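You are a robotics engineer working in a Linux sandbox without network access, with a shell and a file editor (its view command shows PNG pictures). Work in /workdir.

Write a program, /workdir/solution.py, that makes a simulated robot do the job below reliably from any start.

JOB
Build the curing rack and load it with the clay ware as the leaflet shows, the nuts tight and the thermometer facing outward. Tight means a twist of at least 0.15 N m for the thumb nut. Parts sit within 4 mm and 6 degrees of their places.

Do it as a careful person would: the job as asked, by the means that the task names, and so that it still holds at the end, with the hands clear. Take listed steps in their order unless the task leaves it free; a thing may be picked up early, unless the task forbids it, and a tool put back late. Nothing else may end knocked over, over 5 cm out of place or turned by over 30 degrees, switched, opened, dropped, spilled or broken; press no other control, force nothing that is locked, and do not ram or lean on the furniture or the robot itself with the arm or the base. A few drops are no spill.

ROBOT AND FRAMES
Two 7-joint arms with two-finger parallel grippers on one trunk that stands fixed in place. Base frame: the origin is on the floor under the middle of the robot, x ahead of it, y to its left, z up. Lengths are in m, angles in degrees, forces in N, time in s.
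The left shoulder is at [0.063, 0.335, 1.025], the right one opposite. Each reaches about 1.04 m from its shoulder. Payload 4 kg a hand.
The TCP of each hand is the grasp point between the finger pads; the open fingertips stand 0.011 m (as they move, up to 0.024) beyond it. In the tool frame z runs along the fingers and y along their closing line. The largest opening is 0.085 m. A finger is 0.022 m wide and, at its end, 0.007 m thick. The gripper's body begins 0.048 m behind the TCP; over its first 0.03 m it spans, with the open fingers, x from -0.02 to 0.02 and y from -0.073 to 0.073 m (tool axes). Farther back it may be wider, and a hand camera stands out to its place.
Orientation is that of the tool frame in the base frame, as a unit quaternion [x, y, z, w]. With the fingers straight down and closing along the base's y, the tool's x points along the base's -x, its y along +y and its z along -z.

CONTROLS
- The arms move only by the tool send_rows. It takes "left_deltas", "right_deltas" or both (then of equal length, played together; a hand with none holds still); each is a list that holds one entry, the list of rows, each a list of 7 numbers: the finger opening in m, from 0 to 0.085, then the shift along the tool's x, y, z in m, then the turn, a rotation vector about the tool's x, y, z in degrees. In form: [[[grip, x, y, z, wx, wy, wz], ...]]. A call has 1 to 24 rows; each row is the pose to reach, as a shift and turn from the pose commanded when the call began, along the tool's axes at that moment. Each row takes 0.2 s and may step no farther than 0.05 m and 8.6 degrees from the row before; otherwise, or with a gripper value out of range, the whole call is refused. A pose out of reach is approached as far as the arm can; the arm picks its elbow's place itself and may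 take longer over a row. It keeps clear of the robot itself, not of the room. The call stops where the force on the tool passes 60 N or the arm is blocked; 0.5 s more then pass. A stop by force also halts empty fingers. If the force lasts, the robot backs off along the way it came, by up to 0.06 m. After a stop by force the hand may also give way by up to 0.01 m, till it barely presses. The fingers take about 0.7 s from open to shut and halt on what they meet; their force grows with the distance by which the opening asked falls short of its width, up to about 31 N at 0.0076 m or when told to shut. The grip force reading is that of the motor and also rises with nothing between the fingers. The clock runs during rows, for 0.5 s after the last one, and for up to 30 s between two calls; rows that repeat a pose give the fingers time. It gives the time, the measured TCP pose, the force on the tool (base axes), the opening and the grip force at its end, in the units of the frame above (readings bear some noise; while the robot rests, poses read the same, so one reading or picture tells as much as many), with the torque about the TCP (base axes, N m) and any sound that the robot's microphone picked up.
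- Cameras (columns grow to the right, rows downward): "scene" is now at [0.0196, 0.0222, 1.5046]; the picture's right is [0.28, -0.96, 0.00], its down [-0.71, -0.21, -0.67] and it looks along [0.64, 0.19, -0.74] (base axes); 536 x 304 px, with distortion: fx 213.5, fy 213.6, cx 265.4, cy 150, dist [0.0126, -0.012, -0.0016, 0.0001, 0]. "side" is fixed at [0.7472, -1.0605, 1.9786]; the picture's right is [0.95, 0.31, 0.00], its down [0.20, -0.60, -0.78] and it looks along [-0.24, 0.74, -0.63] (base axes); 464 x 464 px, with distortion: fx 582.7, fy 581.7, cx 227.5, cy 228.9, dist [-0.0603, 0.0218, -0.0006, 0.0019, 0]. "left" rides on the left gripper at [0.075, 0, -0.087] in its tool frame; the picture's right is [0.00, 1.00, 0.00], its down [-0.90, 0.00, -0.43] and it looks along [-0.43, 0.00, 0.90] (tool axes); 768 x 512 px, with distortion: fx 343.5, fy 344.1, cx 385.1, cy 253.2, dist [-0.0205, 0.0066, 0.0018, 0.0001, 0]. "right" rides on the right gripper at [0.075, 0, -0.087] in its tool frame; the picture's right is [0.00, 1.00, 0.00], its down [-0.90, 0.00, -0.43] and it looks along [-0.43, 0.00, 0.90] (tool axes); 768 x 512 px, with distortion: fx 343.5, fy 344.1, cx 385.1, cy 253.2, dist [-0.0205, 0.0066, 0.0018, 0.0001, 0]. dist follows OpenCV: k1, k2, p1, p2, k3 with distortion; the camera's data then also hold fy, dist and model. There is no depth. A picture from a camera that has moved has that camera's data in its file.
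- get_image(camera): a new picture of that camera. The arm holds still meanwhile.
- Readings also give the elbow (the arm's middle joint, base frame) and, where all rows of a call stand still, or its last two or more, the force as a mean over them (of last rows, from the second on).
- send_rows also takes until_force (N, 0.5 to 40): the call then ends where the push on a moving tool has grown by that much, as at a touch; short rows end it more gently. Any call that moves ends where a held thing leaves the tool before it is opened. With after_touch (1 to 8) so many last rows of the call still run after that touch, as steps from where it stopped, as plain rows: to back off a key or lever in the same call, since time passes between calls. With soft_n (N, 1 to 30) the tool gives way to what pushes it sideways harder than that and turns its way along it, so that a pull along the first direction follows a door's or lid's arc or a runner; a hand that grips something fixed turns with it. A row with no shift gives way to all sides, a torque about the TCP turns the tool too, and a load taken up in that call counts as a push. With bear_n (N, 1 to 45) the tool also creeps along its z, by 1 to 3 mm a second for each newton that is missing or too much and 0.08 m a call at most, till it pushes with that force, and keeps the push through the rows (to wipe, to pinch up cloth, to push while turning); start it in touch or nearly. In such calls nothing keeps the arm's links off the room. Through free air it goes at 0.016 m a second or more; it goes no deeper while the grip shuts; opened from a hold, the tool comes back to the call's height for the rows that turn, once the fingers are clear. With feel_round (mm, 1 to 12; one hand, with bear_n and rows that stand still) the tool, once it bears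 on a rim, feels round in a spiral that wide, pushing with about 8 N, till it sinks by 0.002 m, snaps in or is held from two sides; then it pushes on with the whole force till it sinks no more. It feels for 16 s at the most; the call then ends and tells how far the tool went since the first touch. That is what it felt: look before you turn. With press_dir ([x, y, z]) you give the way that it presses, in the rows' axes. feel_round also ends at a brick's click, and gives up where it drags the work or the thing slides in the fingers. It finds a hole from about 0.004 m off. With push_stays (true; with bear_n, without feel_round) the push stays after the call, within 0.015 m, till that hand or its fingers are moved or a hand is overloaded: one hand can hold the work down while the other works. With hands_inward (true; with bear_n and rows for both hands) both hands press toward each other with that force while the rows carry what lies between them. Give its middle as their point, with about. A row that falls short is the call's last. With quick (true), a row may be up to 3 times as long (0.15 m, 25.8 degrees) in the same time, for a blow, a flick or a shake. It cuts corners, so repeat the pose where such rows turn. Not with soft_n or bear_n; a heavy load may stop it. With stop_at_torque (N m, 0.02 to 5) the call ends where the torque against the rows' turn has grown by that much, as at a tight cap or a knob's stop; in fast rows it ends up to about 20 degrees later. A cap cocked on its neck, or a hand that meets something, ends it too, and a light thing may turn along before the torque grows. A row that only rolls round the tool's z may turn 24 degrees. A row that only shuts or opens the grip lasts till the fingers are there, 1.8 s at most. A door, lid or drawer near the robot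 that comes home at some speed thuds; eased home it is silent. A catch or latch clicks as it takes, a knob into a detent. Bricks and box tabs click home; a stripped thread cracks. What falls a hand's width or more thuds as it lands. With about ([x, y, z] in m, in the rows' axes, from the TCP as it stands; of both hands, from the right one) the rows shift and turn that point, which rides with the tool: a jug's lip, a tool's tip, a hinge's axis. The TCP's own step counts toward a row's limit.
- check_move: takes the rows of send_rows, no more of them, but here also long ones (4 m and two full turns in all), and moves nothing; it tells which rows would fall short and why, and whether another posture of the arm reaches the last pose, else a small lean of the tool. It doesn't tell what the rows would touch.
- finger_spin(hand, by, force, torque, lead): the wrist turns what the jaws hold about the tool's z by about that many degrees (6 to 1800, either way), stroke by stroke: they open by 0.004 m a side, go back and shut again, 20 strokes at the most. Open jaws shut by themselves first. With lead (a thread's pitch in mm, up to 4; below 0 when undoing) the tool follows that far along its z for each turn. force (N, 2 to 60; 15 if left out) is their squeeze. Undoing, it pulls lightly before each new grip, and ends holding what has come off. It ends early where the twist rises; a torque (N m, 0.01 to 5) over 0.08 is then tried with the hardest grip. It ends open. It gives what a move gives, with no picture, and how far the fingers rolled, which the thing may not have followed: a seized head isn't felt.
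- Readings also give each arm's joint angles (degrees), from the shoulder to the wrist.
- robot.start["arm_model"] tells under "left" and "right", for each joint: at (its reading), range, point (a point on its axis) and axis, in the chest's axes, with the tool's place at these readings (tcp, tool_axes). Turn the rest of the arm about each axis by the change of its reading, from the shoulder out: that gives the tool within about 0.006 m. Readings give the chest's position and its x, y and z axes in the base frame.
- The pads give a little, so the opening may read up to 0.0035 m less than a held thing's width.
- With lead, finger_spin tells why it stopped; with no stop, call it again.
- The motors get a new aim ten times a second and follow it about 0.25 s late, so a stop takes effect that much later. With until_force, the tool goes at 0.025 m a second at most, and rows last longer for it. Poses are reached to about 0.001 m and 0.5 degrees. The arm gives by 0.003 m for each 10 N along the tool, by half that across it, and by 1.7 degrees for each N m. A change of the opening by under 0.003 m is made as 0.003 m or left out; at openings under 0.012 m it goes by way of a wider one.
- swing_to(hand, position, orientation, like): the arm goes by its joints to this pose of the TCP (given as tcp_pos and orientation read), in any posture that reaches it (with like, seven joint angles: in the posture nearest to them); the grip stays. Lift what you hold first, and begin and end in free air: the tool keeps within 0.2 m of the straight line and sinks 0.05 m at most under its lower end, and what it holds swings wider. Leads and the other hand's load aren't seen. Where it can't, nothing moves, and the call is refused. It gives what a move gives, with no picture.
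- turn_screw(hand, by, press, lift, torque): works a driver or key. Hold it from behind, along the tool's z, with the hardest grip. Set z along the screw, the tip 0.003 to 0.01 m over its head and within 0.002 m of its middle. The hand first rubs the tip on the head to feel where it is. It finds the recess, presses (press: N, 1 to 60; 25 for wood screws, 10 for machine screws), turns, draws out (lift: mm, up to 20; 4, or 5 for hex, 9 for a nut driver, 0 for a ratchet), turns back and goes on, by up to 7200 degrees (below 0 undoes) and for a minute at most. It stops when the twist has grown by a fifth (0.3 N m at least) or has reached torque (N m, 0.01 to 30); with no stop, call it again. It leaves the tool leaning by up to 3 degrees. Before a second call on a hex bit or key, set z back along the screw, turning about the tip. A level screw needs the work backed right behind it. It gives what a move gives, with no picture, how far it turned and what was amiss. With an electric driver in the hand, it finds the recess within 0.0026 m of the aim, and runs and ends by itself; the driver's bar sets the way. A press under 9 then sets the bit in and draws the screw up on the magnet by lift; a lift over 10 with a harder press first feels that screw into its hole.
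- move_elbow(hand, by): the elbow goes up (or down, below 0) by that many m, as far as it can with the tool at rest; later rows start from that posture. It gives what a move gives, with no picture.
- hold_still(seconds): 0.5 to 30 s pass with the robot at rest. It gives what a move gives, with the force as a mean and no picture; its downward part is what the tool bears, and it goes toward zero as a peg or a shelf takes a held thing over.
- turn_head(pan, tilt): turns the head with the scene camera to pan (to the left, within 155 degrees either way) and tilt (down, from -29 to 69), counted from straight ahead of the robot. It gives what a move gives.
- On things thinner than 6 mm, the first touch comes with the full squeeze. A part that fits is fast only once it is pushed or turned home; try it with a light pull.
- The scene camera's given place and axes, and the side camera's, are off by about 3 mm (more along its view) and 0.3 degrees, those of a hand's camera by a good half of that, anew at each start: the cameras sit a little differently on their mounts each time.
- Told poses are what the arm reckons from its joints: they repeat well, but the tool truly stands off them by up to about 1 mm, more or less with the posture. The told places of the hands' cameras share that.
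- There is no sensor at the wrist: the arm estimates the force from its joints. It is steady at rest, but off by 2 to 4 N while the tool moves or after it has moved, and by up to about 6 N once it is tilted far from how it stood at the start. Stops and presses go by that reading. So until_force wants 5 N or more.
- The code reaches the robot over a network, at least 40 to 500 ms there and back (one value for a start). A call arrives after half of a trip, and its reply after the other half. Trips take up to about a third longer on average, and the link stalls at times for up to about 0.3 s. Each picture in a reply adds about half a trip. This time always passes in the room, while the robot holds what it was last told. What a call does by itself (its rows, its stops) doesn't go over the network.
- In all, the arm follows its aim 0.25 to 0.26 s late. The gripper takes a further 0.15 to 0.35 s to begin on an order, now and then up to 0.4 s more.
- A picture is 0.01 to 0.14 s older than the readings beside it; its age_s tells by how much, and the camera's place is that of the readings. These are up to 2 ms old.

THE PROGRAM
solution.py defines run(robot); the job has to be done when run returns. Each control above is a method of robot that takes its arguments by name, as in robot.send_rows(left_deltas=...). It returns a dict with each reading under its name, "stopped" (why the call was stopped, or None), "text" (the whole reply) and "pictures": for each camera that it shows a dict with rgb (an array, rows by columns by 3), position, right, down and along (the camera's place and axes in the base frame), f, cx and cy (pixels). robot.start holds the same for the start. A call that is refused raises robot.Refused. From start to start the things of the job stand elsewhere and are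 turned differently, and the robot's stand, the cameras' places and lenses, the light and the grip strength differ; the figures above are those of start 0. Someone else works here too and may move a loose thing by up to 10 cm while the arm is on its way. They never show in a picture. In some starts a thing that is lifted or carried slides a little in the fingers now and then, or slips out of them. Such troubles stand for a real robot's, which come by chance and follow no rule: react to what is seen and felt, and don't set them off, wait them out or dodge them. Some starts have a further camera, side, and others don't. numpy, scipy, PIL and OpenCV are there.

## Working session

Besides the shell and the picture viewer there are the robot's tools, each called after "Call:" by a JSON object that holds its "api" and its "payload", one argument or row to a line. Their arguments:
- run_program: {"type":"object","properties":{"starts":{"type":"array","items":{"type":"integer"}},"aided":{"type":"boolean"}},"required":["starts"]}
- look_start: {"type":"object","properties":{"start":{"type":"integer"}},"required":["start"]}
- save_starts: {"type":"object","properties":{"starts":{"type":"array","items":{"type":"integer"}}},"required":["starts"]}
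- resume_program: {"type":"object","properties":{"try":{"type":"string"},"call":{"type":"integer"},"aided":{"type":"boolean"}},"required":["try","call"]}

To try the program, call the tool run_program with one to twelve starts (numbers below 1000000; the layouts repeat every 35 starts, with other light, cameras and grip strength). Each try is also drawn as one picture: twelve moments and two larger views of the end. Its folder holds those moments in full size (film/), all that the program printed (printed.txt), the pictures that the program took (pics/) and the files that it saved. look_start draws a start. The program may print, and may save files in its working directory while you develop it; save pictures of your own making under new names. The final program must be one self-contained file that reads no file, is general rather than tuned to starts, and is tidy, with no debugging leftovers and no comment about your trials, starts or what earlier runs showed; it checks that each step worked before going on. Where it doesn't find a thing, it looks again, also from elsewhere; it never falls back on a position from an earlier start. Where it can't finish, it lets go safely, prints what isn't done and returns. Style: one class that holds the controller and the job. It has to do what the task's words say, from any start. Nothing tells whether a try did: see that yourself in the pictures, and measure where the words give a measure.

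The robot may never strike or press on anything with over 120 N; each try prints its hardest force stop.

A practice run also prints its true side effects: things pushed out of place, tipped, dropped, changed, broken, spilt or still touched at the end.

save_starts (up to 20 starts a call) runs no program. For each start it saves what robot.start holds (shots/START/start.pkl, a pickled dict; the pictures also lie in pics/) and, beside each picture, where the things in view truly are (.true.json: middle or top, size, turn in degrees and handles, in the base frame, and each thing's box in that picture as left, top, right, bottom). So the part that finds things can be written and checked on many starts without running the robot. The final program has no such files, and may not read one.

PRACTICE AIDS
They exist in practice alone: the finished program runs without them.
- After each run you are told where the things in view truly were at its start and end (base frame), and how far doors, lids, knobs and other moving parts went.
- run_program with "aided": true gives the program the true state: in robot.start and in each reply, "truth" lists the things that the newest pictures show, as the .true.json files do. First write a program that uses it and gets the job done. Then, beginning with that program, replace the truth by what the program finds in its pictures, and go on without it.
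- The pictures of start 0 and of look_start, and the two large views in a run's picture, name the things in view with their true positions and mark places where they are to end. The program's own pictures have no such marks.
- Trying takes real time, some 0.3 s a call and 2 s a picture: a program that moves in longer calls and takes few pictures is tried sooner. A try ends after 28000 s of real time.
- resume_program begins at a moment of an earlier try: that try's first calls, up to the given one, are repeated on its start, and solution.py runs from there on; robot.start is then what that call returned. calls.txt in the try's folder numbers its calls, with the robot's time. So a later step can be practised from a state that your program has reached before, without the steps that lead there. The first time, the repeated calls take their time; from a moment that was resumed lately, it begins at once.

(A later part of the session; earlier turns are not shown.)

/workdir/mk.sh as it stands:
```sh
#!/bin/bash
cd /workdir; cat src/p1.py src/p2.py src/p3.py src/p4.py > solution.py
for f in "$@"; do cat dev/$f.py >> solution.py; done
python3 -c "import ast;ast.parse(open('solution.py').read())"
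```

```bash
cd /workdir; cat src/p4.py
```

```text
# ------------------------------------------------------------------------ job

LOOKOUTS = {"left": [(0.42, 0.12), (0.42, 0.46), (0.62, 0.46)], "right": [(0.42, -0.2), (0.6, -0.3)]}
STOCK = [(PAN, 1, "left"), (DECK, 1, "left"), (POT, 3, "right"), (BEAKER, 3, "right"), (NUT, 4, "right"),
         (POST, 4, "left"), (THERMOMETER, 1, "right")]
LIKELY, SURE, CLEAR = 0.75, 0.95, 1.3  # qualities of a fit: worth a closer look, seen, seen beyond mistake
TOUCH, PULL = 6.0, 14.0                # N
TIGHT = 0.2                            # N m, with a margin over what is asked
LEAD = 0.001 / 360                     # how far a nut sinks for each degree


class Job:
    """The controller and the job. A step that fails raises RuntimeError and is tried anew."""

    def __init__(self, robot):
        self.robot, self.state = robot, dict(robot.start)
        self.opening = {hand: 0.085 for hand in SIDES}
        self.mount = {hand: np.eye(4) for hand in SIDES}
        self.things, self.seats, self.load = [], [], None
        self.failed, self.vain_searches, self.earlier = [], 0, {}

    # -------------------------------------------------------------- controller

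    def order(self, control, **arguments):
        """Calls a control and keeps its readings. Returns why it stopped, if it did."""
        try:
            reply = getattr(self.robot, control)(**arguments)
        except self.robot.Refused as refusal:
            raise RuntimeError(f"{control} was refused: {refusal}") from refusal
        self.state.update(reply)
        if self.load:
            self.load.part.pose = self.tool(self.load.hand) @ inverse(self.load.grip)
        return reply["stopped"]

    def tool(self, hand):
        pose = shift(*self.state[hand + "_tcp_pos"])
        pose[:3, :3] = Rotation.from_quat(self.state[hand + "_orientation"]).as_matrix()
        return pose

    def is_free(self, hand):
        return not self.load or self.load.hand != hand

    def is_parked(self, hand):
        return norm(self.tool(hand)[:3, 3] - parking(hand)[:3, 3]) < 0.03

    def send(self, hand, rows, **options):
        return self.order("send_rows", **{hand + "_deltas": [np.asarray(rows, float).tolist()]}, **options)

    def follow(self, hand, path, **options):
        """Moves the tool through the poses. Returns why it stopped, if it did."""
        path = list(path)
        while path:
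            back, last, rows = inverse(self.tool(hand)), np.zeros(6), []
            while path and len(rows) < 23 and norm(last[3:]) < 110:
                pose = back @ path[0]
                step = np.r_[pose[:3, 3], rotation_vector(pose)] - last
                excess = max(norm(step[:3]) / 0.045, norm(step[3:]) / 8.4, 1)
                last = last + step / excess
                rows += [[self.opening[hand], *last]] * int(abs(step).max() > 1e-6 or not rows)
                path = path[1:] if excess == 1 else path
            stopped = self.send(hand, rows + rows[-1:] * (not path), **options)
            if stopped:
                return stopped
        return None

    def body(self, hand):
        """The hand and its load in the tool frame."""
        load = [] if self.is_free(hand) else [thing(self.load.part.kind, inverse(self.load.grip))]
        return hand_body(max(self.state[hand + "_width"], self.opening[hand])) + load

    def rise(self, hand, height, **options):
        start = self.tool(hand)
        goal = within_reach(hand, stand_off(start, self.body(hand), height, self.things))
        return self.follow(hand, glide(hand, start, goal, 0.012), **options)

    def touch(self, hand, depth):
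        """Lowers the tool slowly, by depth at most. Tells whether it met something."""
        steps = np.linspace(0, -depth, int(np.clip(depth / 0.0015, 2, 23)) + 1)[1:]
        return bool(self.follow(hand, [shift(z=z) @ self.tool(hand) for z in steps], until_force=TOUCH))

    def jaws(self, hand, opening):
        self.opening[hand] = opening
        self.send(hand, [[opening] + [0] * 6] * 2)

    def roll(self, hand, angle, axis, sink=0.0, **options):
        """Turns the hand clockwise about the upright through the axis point. Returns why it stopped, if it did."""
        start = self.tool(hand)
        if tilt_of(start) < 4:
            steps = np.linspace(0, 1, int(abs(angle) / (12 if options else 23)) + 2)[1:]
            rows = [[self.opening[hand], 0, 0, sink * t, 0, 0, angle * t] for t in steps]
            return self.send(hand, rows + rows[-1:], **options)
        steps = np.linspace(0, 1, int(abs(angle) / 7) + 2)[1:]
        return self.follow(hand, [shift(*axis[:2], -sink * t) @ turn(z=-angle * t) @ shift(*-axis[:2]) @ start
                                  for t in steps], **options)

    def swing(self, hand, goal):
        """Goes by the joints to a pose high above the counter, with the elbow up; where it can't, nothing moves."""
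        with suppress(RuntimeError):
            self.order("swing_to", hand=hand, position=goal[:3, 3].tolist(), like=joint_angles(hand, goal).tolist(),
                       orientation=Rotation.from_matrix(goal[:3, :3]).as_quat().tolist())

    def drive(self, hand, goal):
        """Goes to the goal over everything in the way, feeling ahead where it is tight. Tells whether the arm got there."""
        body, obstacles = self.body(hand), self.besides([self.load.part] if self.load else [])
        start, end = (stand_off(pose, body, 0, obstacles) for pose in (self.tool(hand), goal))
        low = not self.is_free(hand) and self.load.part.kind is not DECK and self.load.part.kind is not POST
        room, path = route(hand, start, end, body, obstacles, low)
        stopped = self.follow(hand, [start, *path, within_reach(hand, end), within_reach(hand, goal)],
                              **({"until_force": PULL} if room < 0.002 else {}))
        self.check_load()
        if stopped:
            raise RuntimeError(f"the {hand} arm was stopped on its way: {stopped}")
        miss = inverse(self.tool(hand)) @ within_reach(hand, goal)
        return norm(miss[:3, 3]) < 0.008 and norm(rotation_vector(miss)) < 3

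    def move(self, hand, goal):
        """Brings the tool to the goal. A swing on the way sets the arm's posture right."""
        far = norm(goal[:2, 3] - self.tool(hand)[:2, 3]) > 0.15 or abs(self.state[hand + "_joint angles"][2]) > 40
        if not (far and self.is_free(hand)) and self.drive(hand, goal):
            return
        self.drive(hand, aloft(hand, self.tool(hand)))
        self.swing(hand, aloft(hand, goal))
        if not self.drive(hand, goal):
            raise RuntimeError(f"the {hand} arm doesn't reach its goal")

    def travel(self, hand, goal):
        """Brings the tool to the goal, with the other arm put aside."""
        for other in SIDES:
            if other != hand and not self.is_parked(other):
                self.move(other, parking(other))
        self.move(hand, goal)

    def holds(self):
        return abs(self.state[self.load.hand + "_width"] - self.load.part.kind.width) < 0.007

    def check_load(self):
        if self.load and not self.holds():
            raise RuntimeError(f"the {self.load.part.kind.name} is not in the fingers as it should be")

    def picture(self, camera):
        return self.robot.get_image(camera=camera)["pictures"][camera]

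    def look(self, hand):
        return make_view(self.picture(hand), self.state[hand + "_width"], self.mount[hand])

    def look_down(self, x, y):
        """A view from high above a place, by the nearest free hand."""
        hand = min(filter(self.is_free, SIDES), key=lambda one: norm(wrist_of(one, overlook(x, y))))
        self.opening[hand] = 0.085
        self.travel(hand, within_reach(hand, overlook(x, y)))
        return self.look(hand)

    def look_at(self, part, suits=lambda way: True):
        """A close view of a part by a free hand, from a direction that suits."""
        options = [(strain(hand, tool) + self.is_parked(hand), hand, tool) for hand in filter(self.is_free, SIDES)
                   for tool in viewpoints(hand, part) if suits((tool @ CAMERA)[:3, 3] - middle_of(part))]
        for cost, hand, tool in sorted(options, key=lambda option: option[0]):
            if cost < np.inf and crowding(tool, POT, self.things, 0.01) < np.inf \
                    and not blindness(tool, middle_of(part), 0, self.besides(self.family(part))):
                self.opening[hand] = 0.085
                self.travel(hand, tool)
                return self.look(hand)
        return None

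    # ------------------------------------------------------------ what is where

    def every(self, kind_of):
        return [part for part in self.things if part.kind is kind_of]

    def besides(self, parts):
        return [other for other in self.things if all(other is not part for part in parts)]

    def family(self, part):
        """The part and all that is joined with it."""
        def root(one):
            return root(one.base) if one.base else one
        return [part] + [other for other in self.besides([part]) if root(other) is root(part)]

    def displace(self, part, motion):
        for member in self.family(part):
            member.pose = motion @ member.pose

    def survey(self):
        """Calibrates the hands' cameras and finds all parts."""
        for hand in SIDES:
            self.swing(hand, parking(hand))
        scene, views = make_view(self.picture("scene")), {}
        for hand, lookouts in LOOKOUTS.items():
            pictures = []
            for x, y in lookouts:
                self.travel(hand, overlook(x, y))
                pictures.append(self.picture(hand))
            self.mount[hand] = camera_mount([make_view(picture) for picture in pictures])
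            views[hand] = [make_view(picture, 0.085, self.mount[hand]) for picture in pictures]
        self.things += find_leaflet(scene, views["left"] + views["right"])
        missing = []
        for kind_of, number, side in STOCK:
            number -= self.collect(views[side], kind_of, number, SURE)
            number -= self.collect(views["left"] + views["right"], kind_of, number, LIKELY) if number else 0
            missing += [thing(kind_of, shift(0.6, 0.35 * SIDES[side])) for _ in range(number)]
        for part in missing:
            self.things.append(part)
            self.seek(part)

    def collect(self, views, kind_of, number, least):
        """Adds up to so many parts of a kind that the views show standing. Returns their number."""
        pose = shift(z=COUNTER if kind_of is PAN else BOARD)
        group = [thing(one, pose) for one in (kind_of, kind_of.holder) if one]
        found = [moved(group, motion) for rating, motion in find(views, group, self.things, number)[:number] if rating > least]
        for parts in found:
            parts[0].base = parts[1] if kind_of.holder else None
            self.things += parts
        return len(found)

    def levels(self, part):
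        """The heights on which a part may stand at its place."""
        if part.base:
            return [BOARD]
        hosts = [host for host in self.every(PAN) + self.every(DECK) if not is_large(part) and is_over(part, host)]
        levels = [host.pose[2, 3] + (FLOOR if host.kind is PAN else PLATE) for host in hosts] or [COUNTER, BOARD]
        return levels + [lowest(part)] * int(min(abs(lowest(part) - level) for level in levels) > 0.008)

    def examine(self, views, part, tumbled=False):
        """Measures a part that rests about where it is known to be. Tells whether it is there."""
        group = self.family(part)
        result = at_rest(views, group, self.besides(group), self.levels(part), tumbled)
        part.quality = result.quality
        if result.quality < SURE or result.share < 0.25:
            return False
        self.displace(part, result.motion)
        if is_fallen(part):
            part.pose = shift(z=max(COUNTER - lowest(part), 0)) @ part.pose
        if part.kind is THERMOMETER and dial_side(views[-1], part) < 0:
            part.pose = part.pose @ turn(z=180)
        return True

    def inspect(self, part, views=()):
        """Examines a part closely from two directions, of which one may be given. Tells whether it is there."""
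        views = list(views) or [self.look_at(part)]
        if views[0] is None or not self.examine(views, part, True):
            return False
        across = np.eye(3) - np.outer(part.pose[:3, 2], part.pose[:3, 2]) * (part.kind is POST and part.pose[2, 2] < 0.99)
        second = self.look_at(part, lambda way: angle_between(across @ way, across @ (views[0].eye - middle_of(part))) > 28)
        return second is None or self.examine(views + [second], part, True)

    def memorise(self, kind_of):
        """Takes pictures over the way that the parts of a kind will go, so that a lost one shows as a change."""
        stock, rack = np.mean([part.pose[:2, 3] for part in self.every(kind_of)], 0), self.every(PAN)[0].pose[:2, 3]
        spots = [tuple(stock + share * (rack - stock) - (0.06, 0)) for share in (0.3, 0.85)]
        self.earlier[kind_of.name] = {spot: self.look_down(*spot) for spot in spots}

    def seek(self, part):
        """Searches for a part from above, first around where it was, and makes sure of it from close by."""
        def pursue(least, number):
            for _ in range(number):
                fresh = [(rating + novelty(compared, thing(part.kind, pose)) / 2 - min(norm(pose[:2, 3] - last), 0.3) / 2, pose)
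                         for rating, pose in leads
                         if all(norm(carry(pose - other, part.kind.middle))[0] > 0.015 for other in ruled_out)]
                rating, pose = max(fresh, key=lambda lead: lead[0], default=(0, None))
                if rating > least:
                    ruled_out.append(pose)
                    self.displace(part, pose @ inverse(part.pose))
                    if self.inspect(part) and part.quality + 0.3 * novelty(compared, part) > CLEAR \
                            and clearance([part], [other for other in self.every(part.kind) if other is not part]) > -0.005:
                        return True
                    self.displace(part, nowhere @ inverse(part.pose))
            return False

        if part.kind is not PAN:
            part.base = None
        last, leads, ruled_out, compared = middle_of(part)[:2], [], [], []
        nowhere = shift(*last)
        self.displace(part, nowhere @ inverse(part.pose))
        for spot, earlier in self.earlier.get(part.kind.name, {}).items():
            compared.append(self.look_down(*spot))
            compared[-1].changed = changes(compared[-1], earlier)
            leads += self.candidates(compared[-1], part)
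        if pursue(SURE, 3):
            return
        spots = sorted(itertools.product((0.35, 0.6), (-0.45, -0.2, 0.05, 0.3, 0.55)), key=lambda spot: norm(last - spot - (0.1, 0)))
        for spot in [(max(last[0] - 0.08, 0.3), last[1])] + spots:
            leads += self.candidates(self.look_down(*spot), part)
< truncated lines 283-403 >
...ed.clear()
                return True
            if stopped or not feasible():
                break
            grasp = self.tool(hand) @ error
        self.rise(hand, kind_of.hover)
        if stopped:
            self.check_neighbours(part)
        return False

    def check_neighbours(self, part):
        """Makes sure that the loose parts around a part are where they are known to be."""
        view = self.look_down(part.pose[0, 3] - 0.08, part.pose[1, 3])
        for other in self.besides([part]):
            loose = not other.base and other.kind.lying and norm(other.pose[:2, 3] - part.pose[:2, 3]) < 0.2
            if loose and not self.examine([view], other) and not self.inspect(other):
                self.seek(other)

    def lift(self, part, hand, grasp, error):
        """Shuts the fingers, which stand off the grasp by the error, and draws the part up."""
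        self.jaws(hand, 0.0)
        centred = shift(error[0, 3], 0, error[2, 3])
        if not part.kind.holder:
            centred[:3, :3] = error[:3, :3]
        grip = inverse(part.pose) @ grasp @ inverse(centred)
        self.load, part.base = Record(part=part, hand=hand, grip=grip, first_grip=grip, origin=part.pose), None
        self.check_load()
        stopped = self.rise(hand, POST.hover if part.kind is POST else part.kind.entry + 0.012, until_force=PULL)
        self.check_load()
        if stopped:
            self.release()
            raise RuntimeError(f"the {part.kind.name} is stuck")

    def release(self):
        """Opens the fingers and draws the hand up clear of the part."""
        part, hand = self.load.part, self.load.hand
        self.load = None
        self.jaws(hand, part.kind.opening)
        self.rise(hand, part.kind.hover)

    def set_down(self, goal):
        """Leaves the held part resting in a pose."""
        hand = self.load.hand
        self.travel(hand, shift(z=0.02) @ goal @ self.load.grip)
        self.measure_load(self.look(hand))
        self.follow(hand, [shift(z=0.012) @ goal @ self.load.grip])
        self.touch(hand, 0.025)
        self.release()

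    def align(self, seat, spin):
        """Brings the held part just above its seat, by sight. The first look is from aside, to tell the two apart."""
        part, hand = self.load.part, self.load.hand

        def goal(height):
            return shift(z=part.kind.entry + height) @ place_of(seat) @ spin

        self.travel(hand, goal(0.04) @ self.load.grip @ shift(y=0.016) if part.kind.holder else goal(0.02) @ self.load.grip)
        for looks in range(5):
            view = self.look(hand)
            if is_large(part) or not looks:
                self.measure_load(view)
            if seat.kind is not DECK and not self.measure_seat(view, seat):
                self.seek(self.every(PAN)[0])
                raise RuntimeError("the rack was not where it was expected")
            foot, target = part.pose[:3, 3], goal(0.003)
            offset, angles = target[:3, 3] - foot, rotation_vector(target @ inverse(part.pose))
            miss = max(norm(offset[:2]), np.radians(norm(angles)) * (0.15 if is_large(part) else 0.02))
            if offset[2] > -0.003 and miss < part.kind.play:
                return
            gain = 0.6 if norm(offset) < 0.0015 and looks else 1.0
            aside = shift(*(foot + gain * offset * [1, 1, offset[2] > 0])) @ turn(*gain * angles) @ shift(*-foot) @ self.tool(hand)
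            self.follow(hand, [aside] * (1 + (miss > 0.003)) + [shift(z=min(offset[2], 0)) @ aside])
            self.check_load()

    def insert(self, seat, spin):
        """Lowers the held part until its seat has caught it, feeling for that at places all around if need be."""
        part, hand, entry = self.load.part, self.load.hand, seat.kind.entry

        def proud():
            return part.pose[2, 3] - self.level_of(seat)

        for rings, spacing, yaw in ((1, 2.0, 0), (2, 1.7, 30), (3, 1.9, 0)):
            self.align(seat, spin)
            above = self.tool(hand)
            for offset in honeycomb(rings, spacing * part.kind.play, heading(above) + yaw):
                if offset.any():
                    self.follow(hand, [shift(*offset) @ above])
                self.touch(hand, proud() + 0.01)
                self.check_load()
                if 0.003 < proud() < entry - 0.006 and part.kind is not DECK:
                    self.touch(hand, proud() + 0.01)
                height = proud()
                if -0.003 < height < max(entry - 0.006, 0.0022 if part.kind is NUT else 0.0036):
                    return
                self.rise(hand, above[2, 3] - self.tool(hand)[2, 3])
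                if height < 0 and part.kind is not NUT:
                    break
        raise RuntimeError(f"the {part.kind.name} doesn't go into its seat")

    def stroke(self, seat, angle, sink=0.0, **options):
        """Grips a nut, turns it and goes back open. Returns why the turn stopped, if it did."""
        nut, hand, start = seat.part, seat.hand, self.tool(seat.hand)
        self.jaws(hand, 0.0)
        if abs(self.state[hand + "_width"] - NUT.width) > 0.004:
            self.give_up(seat)
        stopped = self.roll(hand, angle, nut.pose[:3, 3], sink, **options)
        nut.pose = shift(z=-sink) @ nut.pose
        self.jaws(hand, NUT.opening)
        self.roll(hand, 20 - (heading(start @ inverse(self.tool(hand))) + 20) % 360, nut.pose[:3, 3])
        return stopped

    def give_up(self, seat):
        """Lets go of a nut that is not on its thread, so that it can be fitted anew."""
        self.jaws(seat.hand, NUT.opening)
        self.rise(seat.hand, NUT.hover)
        seat.part.base, seat.part = None, None
        raise RuntimeError("the nut has not caught its thread")

    def screw_down(self, seat):
        """Turns the nut, which is between the fingers and on its stud, until it is tight.

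        That takes three signs: it has had its thread's turns, it is seen to sink no more, and it is felt to resist."""
        def sunk():
            return seat.top - seat.part.pose[2, 3]

        for turned in range(0, 1800, seat.stroke):
            if sunk() > 0.0012:
                break
            self.stroke(seat, seat.stroke, bear_n=5, press_dir=(-self.tool(seat.hand)[2, :3]).tolist())
            self.centre_on(seat)
        else:
            self.give_up(seat)
        for turned in range(2 * seat.stroke, 4400, 2 * seat.stroke):
            before = sunk()
            for _ in range(2):
                self.stroke(seat, seat.stroke, np.clip(THREAD - sunk(), 0, LEAD * seat.stroke))
            self.centre_on(seat)
            stalled = LEAD * turned > THREAD + 0.0002 and sunk() > 0.004 and sunk() - before < LEAD * seat.stroke
            if stalled and self.stroke(seat, 60, stop_at_torque=TIGHT):
                seat.done = True
                break
        self.rise(seat.hand, NUT.hover)

    def centre_on(self, seat):
        """Measures a nut on its stud and brings the open fingers to their place around it."""
        nut, view = seat.part, self.look(seat.hand)
        result = best_of(fit([view], [nut], [], [0.002, 0.002, 0.002, 0, 0, 0], (8, 5, 3, 2, 2),
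                             start=shift(z=self.level_of(seat) - depth - nut.pose[2, 3])) for depth in np.linspace(0, THREAD, 4))
        if result.quality > SURE:
            nut.pose = result.motion @ nut.pose
            seat.top = max(seat.top, nut.pose[2, 3])
            offset = (grasp_on(nut, seat.grip) - view.tool)[:3, 3]
            if 0.0006 < norm(offset) < 0.008:
                self.follow(seat.hand, [shift(*0.8 * offset) @ self.tool(seat.hand)], until_force=TOUCH + 2)

    def return_to_nut(self, seat):
        """Brings the open fingers around a nut that is on its stud but not yet tight."""
        self.opening[seat.hand] = NUT.opening
        self.travel(seat.hand, shift(z=NUT.hover) @ grasp_on(seat.part, seat.grip))
        self.measure_seat(self.look(seat.hand), seat)
        self.follow(seat.hand, [grasp_on(seat.part, seat.grip)], until_force=TOUCH + 2)
        self.centre_on(seat)

    def fill(self, seat):
        """One attempt to bring a part to its seat and to finish it there."""
        if seat.part:
            self.return_to_nut(seat)
            self.screw_down(seat)
            return
        if seat.kind.holder and seat.kind.name not in self.earlier:
            self.memorise(seat.kind)
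        if seat.kind is THERMOMETER:
            self.read_dial(self.every(THERMOMETER)[0])
        part, plan, direct = self.next_move(seat)
        hand = plan.hand
        if seat.kind is DECK and norm(part.pose[:2, 3] - place_of(seat)[:2, 3]) > 0.05:
            self.opening[hand] = 0.085
            above = shift(*-plan.grip[:2, 3], 0.11) @ plan.grip @ shift(x=0.05)
            self.travel(hand, within_reach(hand, place_of(seat) @ above))
            if not self.measure_seat(self.look(hand), seat):
                self.seek(seat.host)
                return
        if seat.kind is NUT and direct:
            seat.stroke = plan_strokes(hand, plan.goal, inverse(part.pose) @ grasp_on(part, plan.grip), self.besides([part]))[2]
        fallen = is_fallen(part)
        if not self.pick(part, hand, plan.grip):
            return
        if not direct:
            self.set_down(plan.goal @ plan.spin)
            if fallen and not self.inspect(part):
                self.seek(part)
            return
        self.insert(seat, plan.spin)
        if seat.kind is NUT:
            self.load, part.base, part.pose = None, seat.host, place_of(seat) @ shift(*carry(inverse(place_of(seat)), part.pose[:3, 3])[0])
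            seat.part, seat.hand, seat.grip, seat.top = part, hand, plan.spin @ plan.grip, 0.0
            self.screw_down(seat)
        else:
            self.release()
            self.confirm(seat, part, self.look(hand))

    def confirm(self, seat, part, view):
        """Notes the part as seated if it is seen so."""
        if seat.kind is not DECK:
            self.measure_seat(view, seat)
        if not (self.examine([view], part) if yaw_step(part) else self.inspect(part, [view])):
            self.seek(part)
        error = inverse(place_of(seat)) @ part.pose
        askew = min(norm(rotation_vector(error @ spin)) for spin in part.kind.spins)
        if norm(error[:2, 3]) < 0.0035 and error[2, 3] < 0.003 and angle_between(error[:3, 2], UP) < 1 and askew < 60:
            seat.part, seat.done, part.base, part.pose = part, True, seat.host, place_of(seat)

    def review(self, kinds):
        """Looks whether the seated parts of these kinds are still in their seats."""
        pan = self.every(PAN)[0]
        view = self.look_down(pan.pose[0, 3] - 0.06, pan.pose[1, 3])
        for seat in self.seats:
            if seat.done and any(seat.kind is one for one in kinds) and self.measure_seat(view, seat):
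                part = seat.part
                result = locate(view, [part], self.besides([part]), 0.004)
                if result.share > 0.5 and (result.quality < LIKELY or norm(carry(result.motion - np.eye(4), middle_of(part)))[0] > 0.004):
                    seat.part, seat.done, part.base = None, False, None
                    self.confirm(seat, part, self.look_at(part) or view)

    def empty_hand(self):
        """Puts a held part safely down. Returns the part if it isn't known where it has ended up."""
        part, hand, origin = self.load.part, self.load.hand, self.load.origin
        if self.holds():
            spots = [origin] * (not part.kind.holder) + self.free_spots(part)[:1]
            plans = [(*plan_release(hand, part.kind, self.load.grip, spot, self.besides([part])), spot) for spot in spots]
            cost, spin, spot = min(plans + [(np.inf, np.eye(4), origin)], key=lambda plan: plan[0])
            with suppress(RuntimeError):
                self.set_down(spot @ spin)
                return None
        if self.load and self.state[hand + "_width"] > 0.004:
            self.follow(hand, glide(hand, self.tool(hand), shift(z=COUNTER - self.tool(hand)[2, 3]) @ self.tool(hand), 0.005),
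                        until_force=TOUCH)
        if self.load:
            self.release()
        return part

    # ---------------------------------------------------------------------- job

    def lay_out_seats(self):
        """Lists the seats in the leaflet's order; within a step, the farthest from the arm comes first."""
        pan, deck = self.every(PAN)[0], self.every(DECK)[0]
        facing = turn(z=0 if pan.pose[:3, 1] @ wrist_of("right", pan.pose @ DOWN) > 0 else 180)
        on_posts = shift(z=FLOOR + SHOULDER) @ facing
        steps = [(POT, pan, "right", [shift(x, 0, FLOOR) for x in RINGS]),
                 (POST, pan, "left", [shift(x, y, FLOOR) for x, y in CORNERS]),
                 (DECK, pan, "left", [on_posts]),
                 (NUT, deck, "right", [shift(x, y, PLATE + THREAD) for x, y in CORNERS]),
                 (BEAKER, deck, "right", [shift(x, 0, PLATE) for x in RINGS]),
                 (THERMOMETER, deck, "right", [BRASS_SOCKET])]
        for kind_of, host, hand, offsets in steps:
            frame = pan.pose if host is pan else pan.pose @ on_posts
            offsets.sort(key=lambda offset: -norm(wrist_of(hand, frame @ offset @ DOWN)))
            self.seats += [Record(kind=kind_of, host=host, offset=offset, part=None, done=False) for offset in offsets]

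    def complete(self, seats):
        """Fills the seats one after the other."""
        for seat in seats:
            for _ in range(14):
                if seat.done or self.vain_searches > 1:
                    break
                try:
                    lost = self.load and self.empty_hand()
                    if lost:
                        self.seek(lost)
                    self.fill(seat)
                except RuntimeError as trouble:
                    print(f"trying again: {trouble}")
            if not seat.done:
                raise RuntimeError(f"a {seat.kind.name} can't be fitted")

    def build(self):
        lower = [seat for seat in self.seats if seat.kind is POT or seat.kind is POST]
        for seats, loose in ((lower, [POT]), (self.seats, [BEAKER, THERMOMETER])):
            if not all(seat.done for seat in seats):
                self.complete(seats)
                self.review(loose)
                self.complete(seats)

    def run(self):
        try:
            self.survey()
            self.lay_out_seats()
            self.build()
        except RuntimeError as trouble:
            left = [seat.kind.name for seat in self.seats if not seat.done]
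            print(f"not done: {trouble}; still to be fitted: {', '.join(left) if self.seats else 'everything'}")
        finally:
            with suppress(RuntimeError):
                if self.load:
                    self.empty_hand()
            for hand in SIDES:
                with suppress(RuntimeError):
                    self.move(hand, parking(hand))


def run(robot):
    Job(robot).run()
```

```bash
cd /workdir; sed -n 280,406p src/p4.py
```

```text
        spots = sorted(itertools.product((0.35, 0.6), (-0.45, -0.2, 0.05, 0.3, 0.55)), key=lambda spot: norm(last - spot - (0.1, 0)))
        for spot in [(max(last[0] - 0.08, 0.3), last[1])] + spots:
            leads += self.candidates(self.look_down(*spot), part)
            if pursue(SURE, 3):
                return
        if not pursue(0.6, 6):
            self.vain_searches += 1
            raise RuntimeError(f"the {part.kind.name} can't be found")

    def candidates(self, view, part):
        """The rated poses in which a view from above may show a lost part: on the counter or on the deck."""
        group, rated = self.family(part), []
        decks = [deck for deck in self.every(DECK) if not is_large(part)]
        others = self.besides(group) + [thing(BRASS, deck.pose) for deck in decks]
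        for deck, stance in itertools.product([None] + decks, [np.eye(4)] + part.kind.lying + part.kind.aslant):
            floor = deck.pose[2, 3] + PLATE if deck else COUNTER if part.kind is PAN else BOARD
            known = [other for other in others if middle_of(other)[2] > floor - 0.02]
            stance = shift(z=floor) @ stance
            rated += [(rating, motion @ stance) for rating, motion in
                      find([view], moved(group, stance @ inverse(part.pose)), known, 1, [deck.kind] if deck else [PAN])
                      if not deck or is_over(thing(part.kind, motion @ stance), deck)]
        return [(rating, pose) for rating, pose in rated if middle_of(thing(part.kind, pose))[0] > COUNTER_EDGE]

    def level_of(self, seat):
        """The height of a seat as the rack's build gives it, which is surer than a picture's."""
        return place_of(seat)[2, 3] + COUNTER - self.every(PAN)[0].pose[2, 3]

    def measure_seat(self, view, seat):
        """Measures the rack around a seat. Tells whether it is there."""
        self.displace(seat.host, shift(z=self.level_of(seat) - place_of(seat)[2, 3]))
        guides = [seat.host] + (self.every(POST) if seat.kind is DECK else [])
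        result = locate(view, guides, self.besides(guides), 0.012, 4)
        if result.quality < SURE:
            return False
        self.displace(seat.host, result.motion)
        close = fit([view], guides, self.besides(guides), [0.002, 0.002, 0.0005, 0, 0, 0.5], (2, 2),
                    shift(*place_of(seat)[:3, 3]), 1.0 if seat.kind is DECK else 0.05)
        self.displace(seat.host, close.motion)
        return True

    def measure_load(self, view):
        """Measures how the held part sits in the fingers."""
        load = self.load
        load.part.pose = view.tool @ inverse(load.first_grip)
        load.part.pose = in_hand(view, load.part) @ load.part.pose
        if load.part.kind is THERMOMETER:
            load.part.pose = stem_swing(view, load.part) @ load.part.pose
        load.grip = inverse(load.part.pose) @ view.tool

    def read_dial(self, part):
        """Looks at one of the thermometer's flat sides, to learn which is the face."""
        view = self.look_at(part, lambda way: abs(way @ part.pose[:3, 1]) > 0.55 * norm(way))
        if view is None or not self.examine([view], part):
            self.seek(part)
            raise RuntimeError("the thermometer was not where it was expected")

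    # ----------------------------------------------------------------- planning

    def free_spots(self, part):
        """Places on the counter in front of the robot where the part can be set down for a while, the best first."""
        spots = [shift(x, y, COUNTER) for x in (0.33, 0.28) for y in (0, -0.08, 0.08, -0.16, 0.16)]
        return sorted(spots, key=lambda spot: -min(0.04, *(gap(thing(POT, spot), other) for other in self.besides([part]))))

    def next_move(self, seat):
        """The part to take next for a seat, and the transfer: to the seat, or to a spot on the way."""
        goal = place_of(seat)
        loose = [part for part in self.every(seat.kind) if all(part is not other.part for other in self.seats)]
        part = min(loose, key=lambda one: min(10 * norm(one.pose[:2, 3] - goal[:2, 3]), one.pose[0, 3]))
        for _ in range(2):
            plan = plan_relay(part, goal, [] if is_large(part) else self.free_spots(part)[:4], self.besides([part]), self.failed)
            if plan.cost < np.inf:
                return part, plan, plan.goal is goal
            if not self.inspect(part):
                self.seek(part)
        return *self.make_room(part), False

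    def make_room(self, part):
        """The pot or beaker that keeps the hands from a part, and the transfer that puts it aside."""
        for other in sorted(self.every(POT) + self.every(BEAKER), key=lambda one: gap(one, part)):
            if other is not part and gap(other, part) < 0.03:
                spot = max(self.free_spots(other)[:4], key=lambda one: abs(one[1, 3]))
                plan = plan_transfer(other, spot, self.besides([other]), self.failed)
                if plan.cost < np.inf:
                    for seat in self.seats:
                        if seat.part is other:
                            seat.part, seat.done, other.base = None, False, None
                    return other, plan
        raise RuntimeError(f"no hand can bring the {part.kind.name} to its seat")

    # ------------------------------------------------------------- manipulation

    def pick(self, part, hand, grip):
        """Takes the part. Tells whether it could be taken as planned."""
        def feasible():
            grasp = grasp_on(part, grip)
            return norm(rotation_vector(inverse(planned) @ grasp)) < 30 and strain(hand, grasp) < np.inf \
                and crowding(grasp, kind_of, self.besides([part]), 0) < np.inf

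        kind_of, planned = part.kind, grasp_on(part, grip)
        hover = stand_off(planned, hand_body(kind_of.opening), kind_of.hover, self.things)
        self.opening[hand] = kind_of.opening
        self.failed.append((hand, planned))
        self.travel(hand, hover)
        first = self.look(hand)
        if not self.examine([first], part):
            self.seek(part)
            return False
        if not feasible():
            return False
        grasp = grasp_on(part, grip)
        self.follow(hand, [shift(*0.75 * (hover - planned)[:3, 3]) @ grasp])
        for tolerance in (0.001, 0.001, 0.003):
            stopped = self.follow(hand, [grasp], until_force=TOUCH + 2)
            view, group = self.look(hand), self.family(part)
            if not part.base and not is_large(part):
                self.examine([first, view], part)
            result = fit([view], group, self.besides(group), [0.002, 0.002, 0.0004, 0, 0, yaw_step(part) / 8], (8, 5, 3, 2, 2))
            if result.quality < 0.8:
                break
            self.displace(part, result.motion)
            error = inverse(view.tool) @ grasp_on(part, grip)
            if norm(error[:3, 3]) < tolerance:
                self.lift(part, hand, grasp_on(part, grip), error)
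                self.failed.clear()
                return True
            if stopped or not feasible():
                break
```

```bash
cd /workdir; cat dev/hooks.py; cat dev/dry.py | head -80
```

```text
# ---- development hooks
import pickle, time, traceback
np.set_printoptions(precision=4, suppress=True, linewidth=200)
LOG = open("log.txt", "w", buffering=1)
NAMES = {'pan': 'blue oven pan', 'pot': 'little clay pot', 'beaker': 'clay beaker', 'post': 'square post', 'deck': 'upper deck', 'nut': 'thumb nut', 'thermometer': 'oven thermometer'}
DEV = Record(truth=[], pics=0, calls=0, depth=0, t0=time.process_time(), job=None, stop=None)
def say(*a):
    print(f"{DEV.job.state['clock']:7.1f} c{DEV.calls:<4d}" + ' ' * DEV.depth, *a, file=LOG)
def brief(p):
    m = middle_of(p)
    return f"{p.kind.name}({m[0]:.4f},{m[1]:.4f},{m[2]:.4f} y{heading(p.pose):.1f} t{angle_between(p.pose[:3, 2], UP):.1f})"
def versus(p):
    L = [t for t in DEV.truth if t['name'] == NAMES.get(p.kind.name)]
    if not L:
        return brief(p)
    t = min(L, key=lambda t: norm(middle_of(p) - t['centre']))
    e = (middle_of(p) - t['centre']) * 1000
    per = 360 / p.kind.symmetry
    return brief(p) + f" err[{e[0]:.1f},{e[1]:.1f},{e[2]:.1f}" + (f" y{(heading(p.pose) - t['yaw'] + per / 2) % per - per / 2:.1f}" if per > 20 else '') + f" T{t['tilt']}]"
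def wrap(name, show=None):
    inner = getattr(Job, name)
    def outer(self, *a, **k):
        DEV.job = self
        if show is None:
            say(name, *[brief(x) if hasattr(x, 'pose') else x for x in a if hasattr(x, 'pose') or isinstance(x, str)])
        DEV.depth += 1
        try:
            r = inner(self, *a, **k)
        except Exception as e:
            DEV.depth -= 1
            if not getattr(e, 'told', 0):
                say('!!', name, repr(e)); e.told = 1
            raise
        DEV.depth -= 1
        if show:
            text = show(self, r, *a, **k)
            if text: say(name, text)
        return r
    setattr(Job, name, outer)
def show_order(self, r, control, **k):
    DEV.calls += 1
    hand = k.get('hand') or ('left' if 'left_deltas' in k else 'right')
    opts = ' '.join(f"{a[:8]}={b}" for a, b in k.items() if not a.endswith('deltas') and a not in ('position', 'orientation', 'like', 'press_dir'))
    heard = self.state.pop('heard', None)
    if (opts and control != 'swing_to') or r or heard:
        s = self.state
        r = r and r.split(':', 1)[-1].split(';')[0][:50]
        return f"{opts} ->{r} {heard or ''} z{s[hand + '_tcp_pos'][2]} F{s[hand + '_ft_force']} w{s[hand + '_width']}"
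def picture(self, camera):
    r = self.robot.get_image(camera=camera)
    DEV.calls += 1; DEV.pics += 1
    old, DEV.truth = DEV.truth, r.get('truth', [])
    p = r['pictures'][camera]
    cv2.imwrite(f"v{DEV.pics:03d}.jpg", p['rgb'][..., 2::-1], [cv2.IMWRITE_JPEG_QUALITY, 98, cv2.IMWRITE_JPEG_SAMPLING_FACTOR, cv2.IMWRITE_JPEG_SAMPLING_FACTOR_444])
    index = {id(t): i for i, t in enumerate(self.things)}
    pickle.dump(dict(pic={k: v for k, v in p.items() if k != 'rgb'}, truth=DEV.truth, camera=camera, call=DEV.calls, mount=self.mount.get(camera),
                     state={k: v for k, v in self.state.items() if k not in ('pictures', 'text', 'truth')}, **snapshot(self)), open(f"v{DEV.pics:03d}.pkl", 'wb'))
    return p
def snapshot(self):
    index = {id(t): i for i, t in enumerate(self.things)}
    return dict(things=[([n for n, k in globals().items() if k is t.kind][0], t.pose, index.get(id(t.base))) for t in self.things],
                seats=[(s.kind.name.upper(), index[id(s.host)], s.offset, index.get(id(s.part)), {k: v for k, v in vars(s).items() if k in ('done', 'hand', 'grip', 'stroke', 'top')}) for s in self.seats],
                mounts=self.mount, opening=self.opening,
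                load=self.load and (index[id(self.load.part)], self.load.hand, self.load.grip, self.load.first_grip, self.load.origin))
Job.picture = picture
_fit = fit
def fit(*a, **k):
    r = _fit(*a, **k); DEV.fits.append(r)
    return r
DEV.fits = []
def _keep(name):
    inner = globals()[name]
    def outer(*a, **k):
        DEV.fits = []
        r = inner(*a, **k); setattr(DEV, name, r); setattr(DEV, name + '_fits', DEV.fits)
        return r
    globals()[name] = outer
for name in ('at_rest', 'locate', 'in_hand', 'dial_side'):
    _keep(name)
for name in ('pick', 'set_down', 'seek', 'empty_hand', 'inspect', 'check_neighbours', 'review', 'return_to_nut'):
    wrap(name)
wrap('order', show_order)
wrap('survey', lambda self, r: ' '.join(brief(p) for p in self.things if p.kind.name in ('pan', 'deck', 'leaflet', 'thermometer')))
wrap('examine', lambda self, r, views, part, *a, **k: f"v{DEV.pics}x{len(views)} {'' if r else 'NOT '}{versus(part)} q{DEV.at_rest.quality:.2f} s{DEV.at_rest.share:.2f}" + (f" dial{getattr(DEV, 'dial_side', '')}" if part.kind is THERMOMETER else ''))
wrap('measure_seat', lambda self, r, view, seat: f"v{DEV.pics} {'' if r else 'NOT '}{versus(seat.host)} q{DEV.locate.quality:.2f}")
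wrap('measure_load', lambda self, r, view: f"v{DEV.pics} {'SLID ' if DEV.in_hand is not DEV.in_hand_fits[0].motion else ''}{versus(self.load.part)} q{DEV.in_hand_fits[0].quality:.2f}/{max(f.quality for f in DEV.in_hand_fits):.2f} in{((inverse(self.load.grip) @ np.r_[self.load.part.kind.middle, 1])[:3] * 1000).round(1)}")
wrap('drive', lambda self, r, hand, goal: not r and f"MISS {hand} {(inverse(self.tool(hand)) @ goal)[:3, 3].round(3)} j{self.state[hand + '_joint angles']}")
wrap('next_move', lambda self, r, seat: f"{r[1].hand} cost{r[1].cost:.1f} pitch{np.degrees(np.arctan2(r[1].grip[2, 0], -r[1].grip[2, 2])):.0f} {'direct' if r[2] else brief(thing(r[0].kind, r[1].goal))}")
wrap('candidates', lambda self, r, view, part: f"v{DEV.pics} " + ' '.join(f"{q:.2f}" + brief(thing(part.kind, p)) for q, p in sorted(r, key=lambda x: -x[0])[:4]))
wrap('look_at', lambda self, r, part, *a: r is None and f"NONE {brief(part)}")
wrap('centre_on', lambda self, r, seat: f"v{DEV.pics} {versus(seat.part)} sunk{(seat.top - seat.part.pose[2, 3]) * 1000:.1f} q{max(f.quality for f in DEV.fits[-4:]):.2f}")
wrap('lift', lambda self, r, part, hand, grasp, error: f"v{DEV.pics} e{(error[:3, 3] * 1000).round(1)} w{self.state[hand + '_width']} F{self.state[hand + '_gripper_force']} tilt{angle_between(grasp[:3, 2], -UP):.0f} {hand}")
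def show_fill(self, r, seat):
    pickle.dump(snapshot(self), open(f"s{DEV.calls:04d}.pkl", 'wb'))
    return f"{'SEATED' if seat.done else 'OPEN'} {seat.kind.name} cpu {time.process_time() - DEV.t0:.0f}"
wrap('fill', show_fill)
_run = run
def run(robot):
    try:
        _run(robot)
    except Exception:
        print(traceback.format_exc()[-1500:]); print(traceback.format_exc(), file=LOG)
    print('end', DEV.job.state['clock'], 'pics', DEV.pics, 'cpu', round(time.process_time() - DEV.t0))
from rp import *
import json
class Refused(Exception): pass
class Fake:
    Refused=Refused
    def __init__(s,st):
        s.start=pickle.load(open(f'/workdir/shots/{st}/start.pkl','rb')); s.T={}; s.w={h:.085 for h in SIDES}; s.t=0; s.turned=0; s.minroom=1; s.maxspan=0; s.maxroll=0
        for h in SIDES: s.T[h]=parking(h)
    def reply(s,stopped=None):
        r={'stopped':stopped,'clock':s.t}
        for h in SIDES: r.update({h+'_tcp_pos':s.T[h][:3,3].tolist(),h+'_orientation':Rotation.from_matrix(s.T[h][:3,:3]).as_quat().tolist(),h+'_width':s.w[h],h+'_joint angles':joint_angles(h,s.T[h]).tolist(),h+'_ft_force':[0,0,0],h+'_ft_torque':[0,0,.2*(s.turned>3 and s.w[h]==NUT.width)]})
        return r
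    def send_rows(s,**k):
        h='left' if 'left_deltas' in k else 'right'; rows=np.array(k[h+'_deltas'][0]); assert len(rows)<=24
        d=np.diff(np.vstack([np.zeros(7),rows]),axis=0); pure=abs(rows[:,4:6]).max()<1e-9
        assert norm(d[:,1:4]).max()<=.05 and norm(d[:,4:]).max()<=(24 if pure else 8.6),d
        T0=s.T[h]; J=s.job
        for r in rows:
            s.T[h]=T0@shift(*r[1:4])@turn(*r[4:]); s.maxspan=max(s.maxspan,norm(wrist_of(h,s.T[h]))); s.maxroll=max(s.maxroll,abs(joint_angles(h,s.T[h])[6]))
        s.t+=.2*len(rows)+.7; s.w[h]=rows[-1,0] or s.width
        if 'stop_at_torque' in k: return s.reply('torque')
        if k.get('until_force',99)<10 and J.load: s.T[h]=shift(z=.01)@s.T[h]; return s.reply('touch')
        if rows[-1,0]==0 and not rows[:,1:].any(): s.turned+=1
        return s.reply()
    def swing_to(s,hand,position,orientation,like):
        T=shift(*position); T[:3,:3]=Rotation.from_quat(orientation).as_matrix(); s.T[hand]=T; s.t+=3
        assert min(position[2],s.T[hand][2,3])>1.19,position
        return s.reply()
def layout(st,R):
    TT={}
    for f in glob.glob(f'/workdir/shots/{st}/pics/*.true.json'):
        d=json.load(open(f)); d=d if isinstance(d,list) else d['things']
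        for p in truths(d): TT[tuple(p.t['centre'])]=p
    L=[]
    for p in TT.values():
        q=thing(p.kind,p.pose); L.append(q)
        if q.kind is not PAN and q.pose[2,3]>.921: q.pose[2,3]=BOARD
        if q.kind.holder: q.base=thing(q.kind.holder,q.pose.copy()); L.append(q.base)
    N=sorted([p for p in L if p.kind is NUT],key=lambda p:p.pose[0,3])
    if len(N)==3: L.append(thing(NUT,shift(*(N[2].pose[:3,3]-N[1].pose[:3,3]))@N[2].pose))
    p=find_leaflet(make_view(R.start['pictures']['scene']),[])[0].pose
    return L+[thing(LEAFLET,shift(.7125 if p[0,3]>.7 else .6625,round((p[1,3]-.025)/.05)*.05+.025,COUNTER))]
_route=route; WORST=[1,'']
def route(hand,start,goal,body,obs,low):
    room,p=_route(hand,start,goal,body,obs,low)
    if os.environ.get('SHOW') and low: print(body[-1].kind.name,round(room,3),' '.join(f'{T[0,3]:.2f},{T[1,3]:.2f},{T[2,3]:.2f}' for T in p[::2]))
    for T in p[1:-1]:
        c=clearance(moved(body,T),obs)
        if c<WORST[0]: WORST[:]=c,body[-1].kind.name
    return room,p
import sys; vis=sys.modules['rp']; vis.route=route
_f=fit; _l=locate
for st in map(int,sys.argv[1:]):
    vis.fit=_f; vis.locate=_l
    R=Fake(st); J=Job(R); R.job=J; J.state.update(R.reply()); out=[]; WORST[:]=1,''
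    LL=layout(st,R); J.survey=lambda:J.things.extend(LL); J.look=lambda h:Record(tool=J.tool(h),eye=(J.tool(h)@CAMERA)[:3,3])
    J.examine=J.measure_seat=J.measure_load=lambda *a:True
    vis.fit=lambda *a,**k:Record(quality=2,motion=np.eye(4),share=1)
    def centre_on(seat):
        seat.top=place_of(seat)[2,3]
        if R.turned>2: seat.part.pose=place_of(seat)@shift(z=-THREAD)
    vis.locate=lambda *a,**k:Record(quality=2,motion=np.eye(4),share=1)
    def look_at(part,*a,inner=J.look_at):
        r=inner(part,*a)
        if r is None: out.append('NOVIEW')
        return r
    J.look_at=look_at
    J.centre_on=centre_on
    def pick(part,hand,grip,inner=J.pick):
        R.width=part.kind.width; R.turned=0; out.append(f"{part.kind.name[:3] if part.kind is not POST else 'pst'}{hand[0].upper()}{angle_between((part.pose@grip)[:3,2],-UP):.0f}"); return inner(part,hand,grip)
    J.pick=pick
    def roll(hand,angle,*a,inner=J.roll,**k):
        if 'bear_n' in k and '/' not in out[-1]: out[-1]+=f'/{angle}'
        return inner(hand,angle,*a,**k)
    J.roll=roll
    t0=time.time(); J.run(); print(st,' '.join(out),f'| t{R.t:.0f} cpu{time.time()-t0:.0f} span{R.maxspan:.3f} j7 {R.maxroll:.0f} room {WORST[0]*1000:.0f} {WORST[1]}',flush=True)
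```

```bash
cd /workdir; ./mk.sh; cd dev; export OMP_NUM_THREADS=1 OPENBLAS_NUM_THREADS=1; timeout 300 python3 dry.py 0 8 2>&1 | tail; cd ..; ./mk.sh hooks
```

```text
0 potL0 potR10 potR20 pstL0 pstL0 pstL10 pstL20 decL0 nutR0 nutL0/180 nutR0 nutL0/180 nutR0/180 nutR0/180 beaL20 beaR20 beaR10 theR28 | t1015 cpu10 span0.726 j7 106 room 12 nut
8 potL10 potR10 potR20 pstL20 pstL10 pstL10 pstL20 decL0 nutR0 nutL0/180 nutR0 nutL0/180 nutR0/180 nutR0/180 beaL20 beaR20 beaR20 theR28 | t1017 cpu9 span0.726 j7 140 room 13 pot
```

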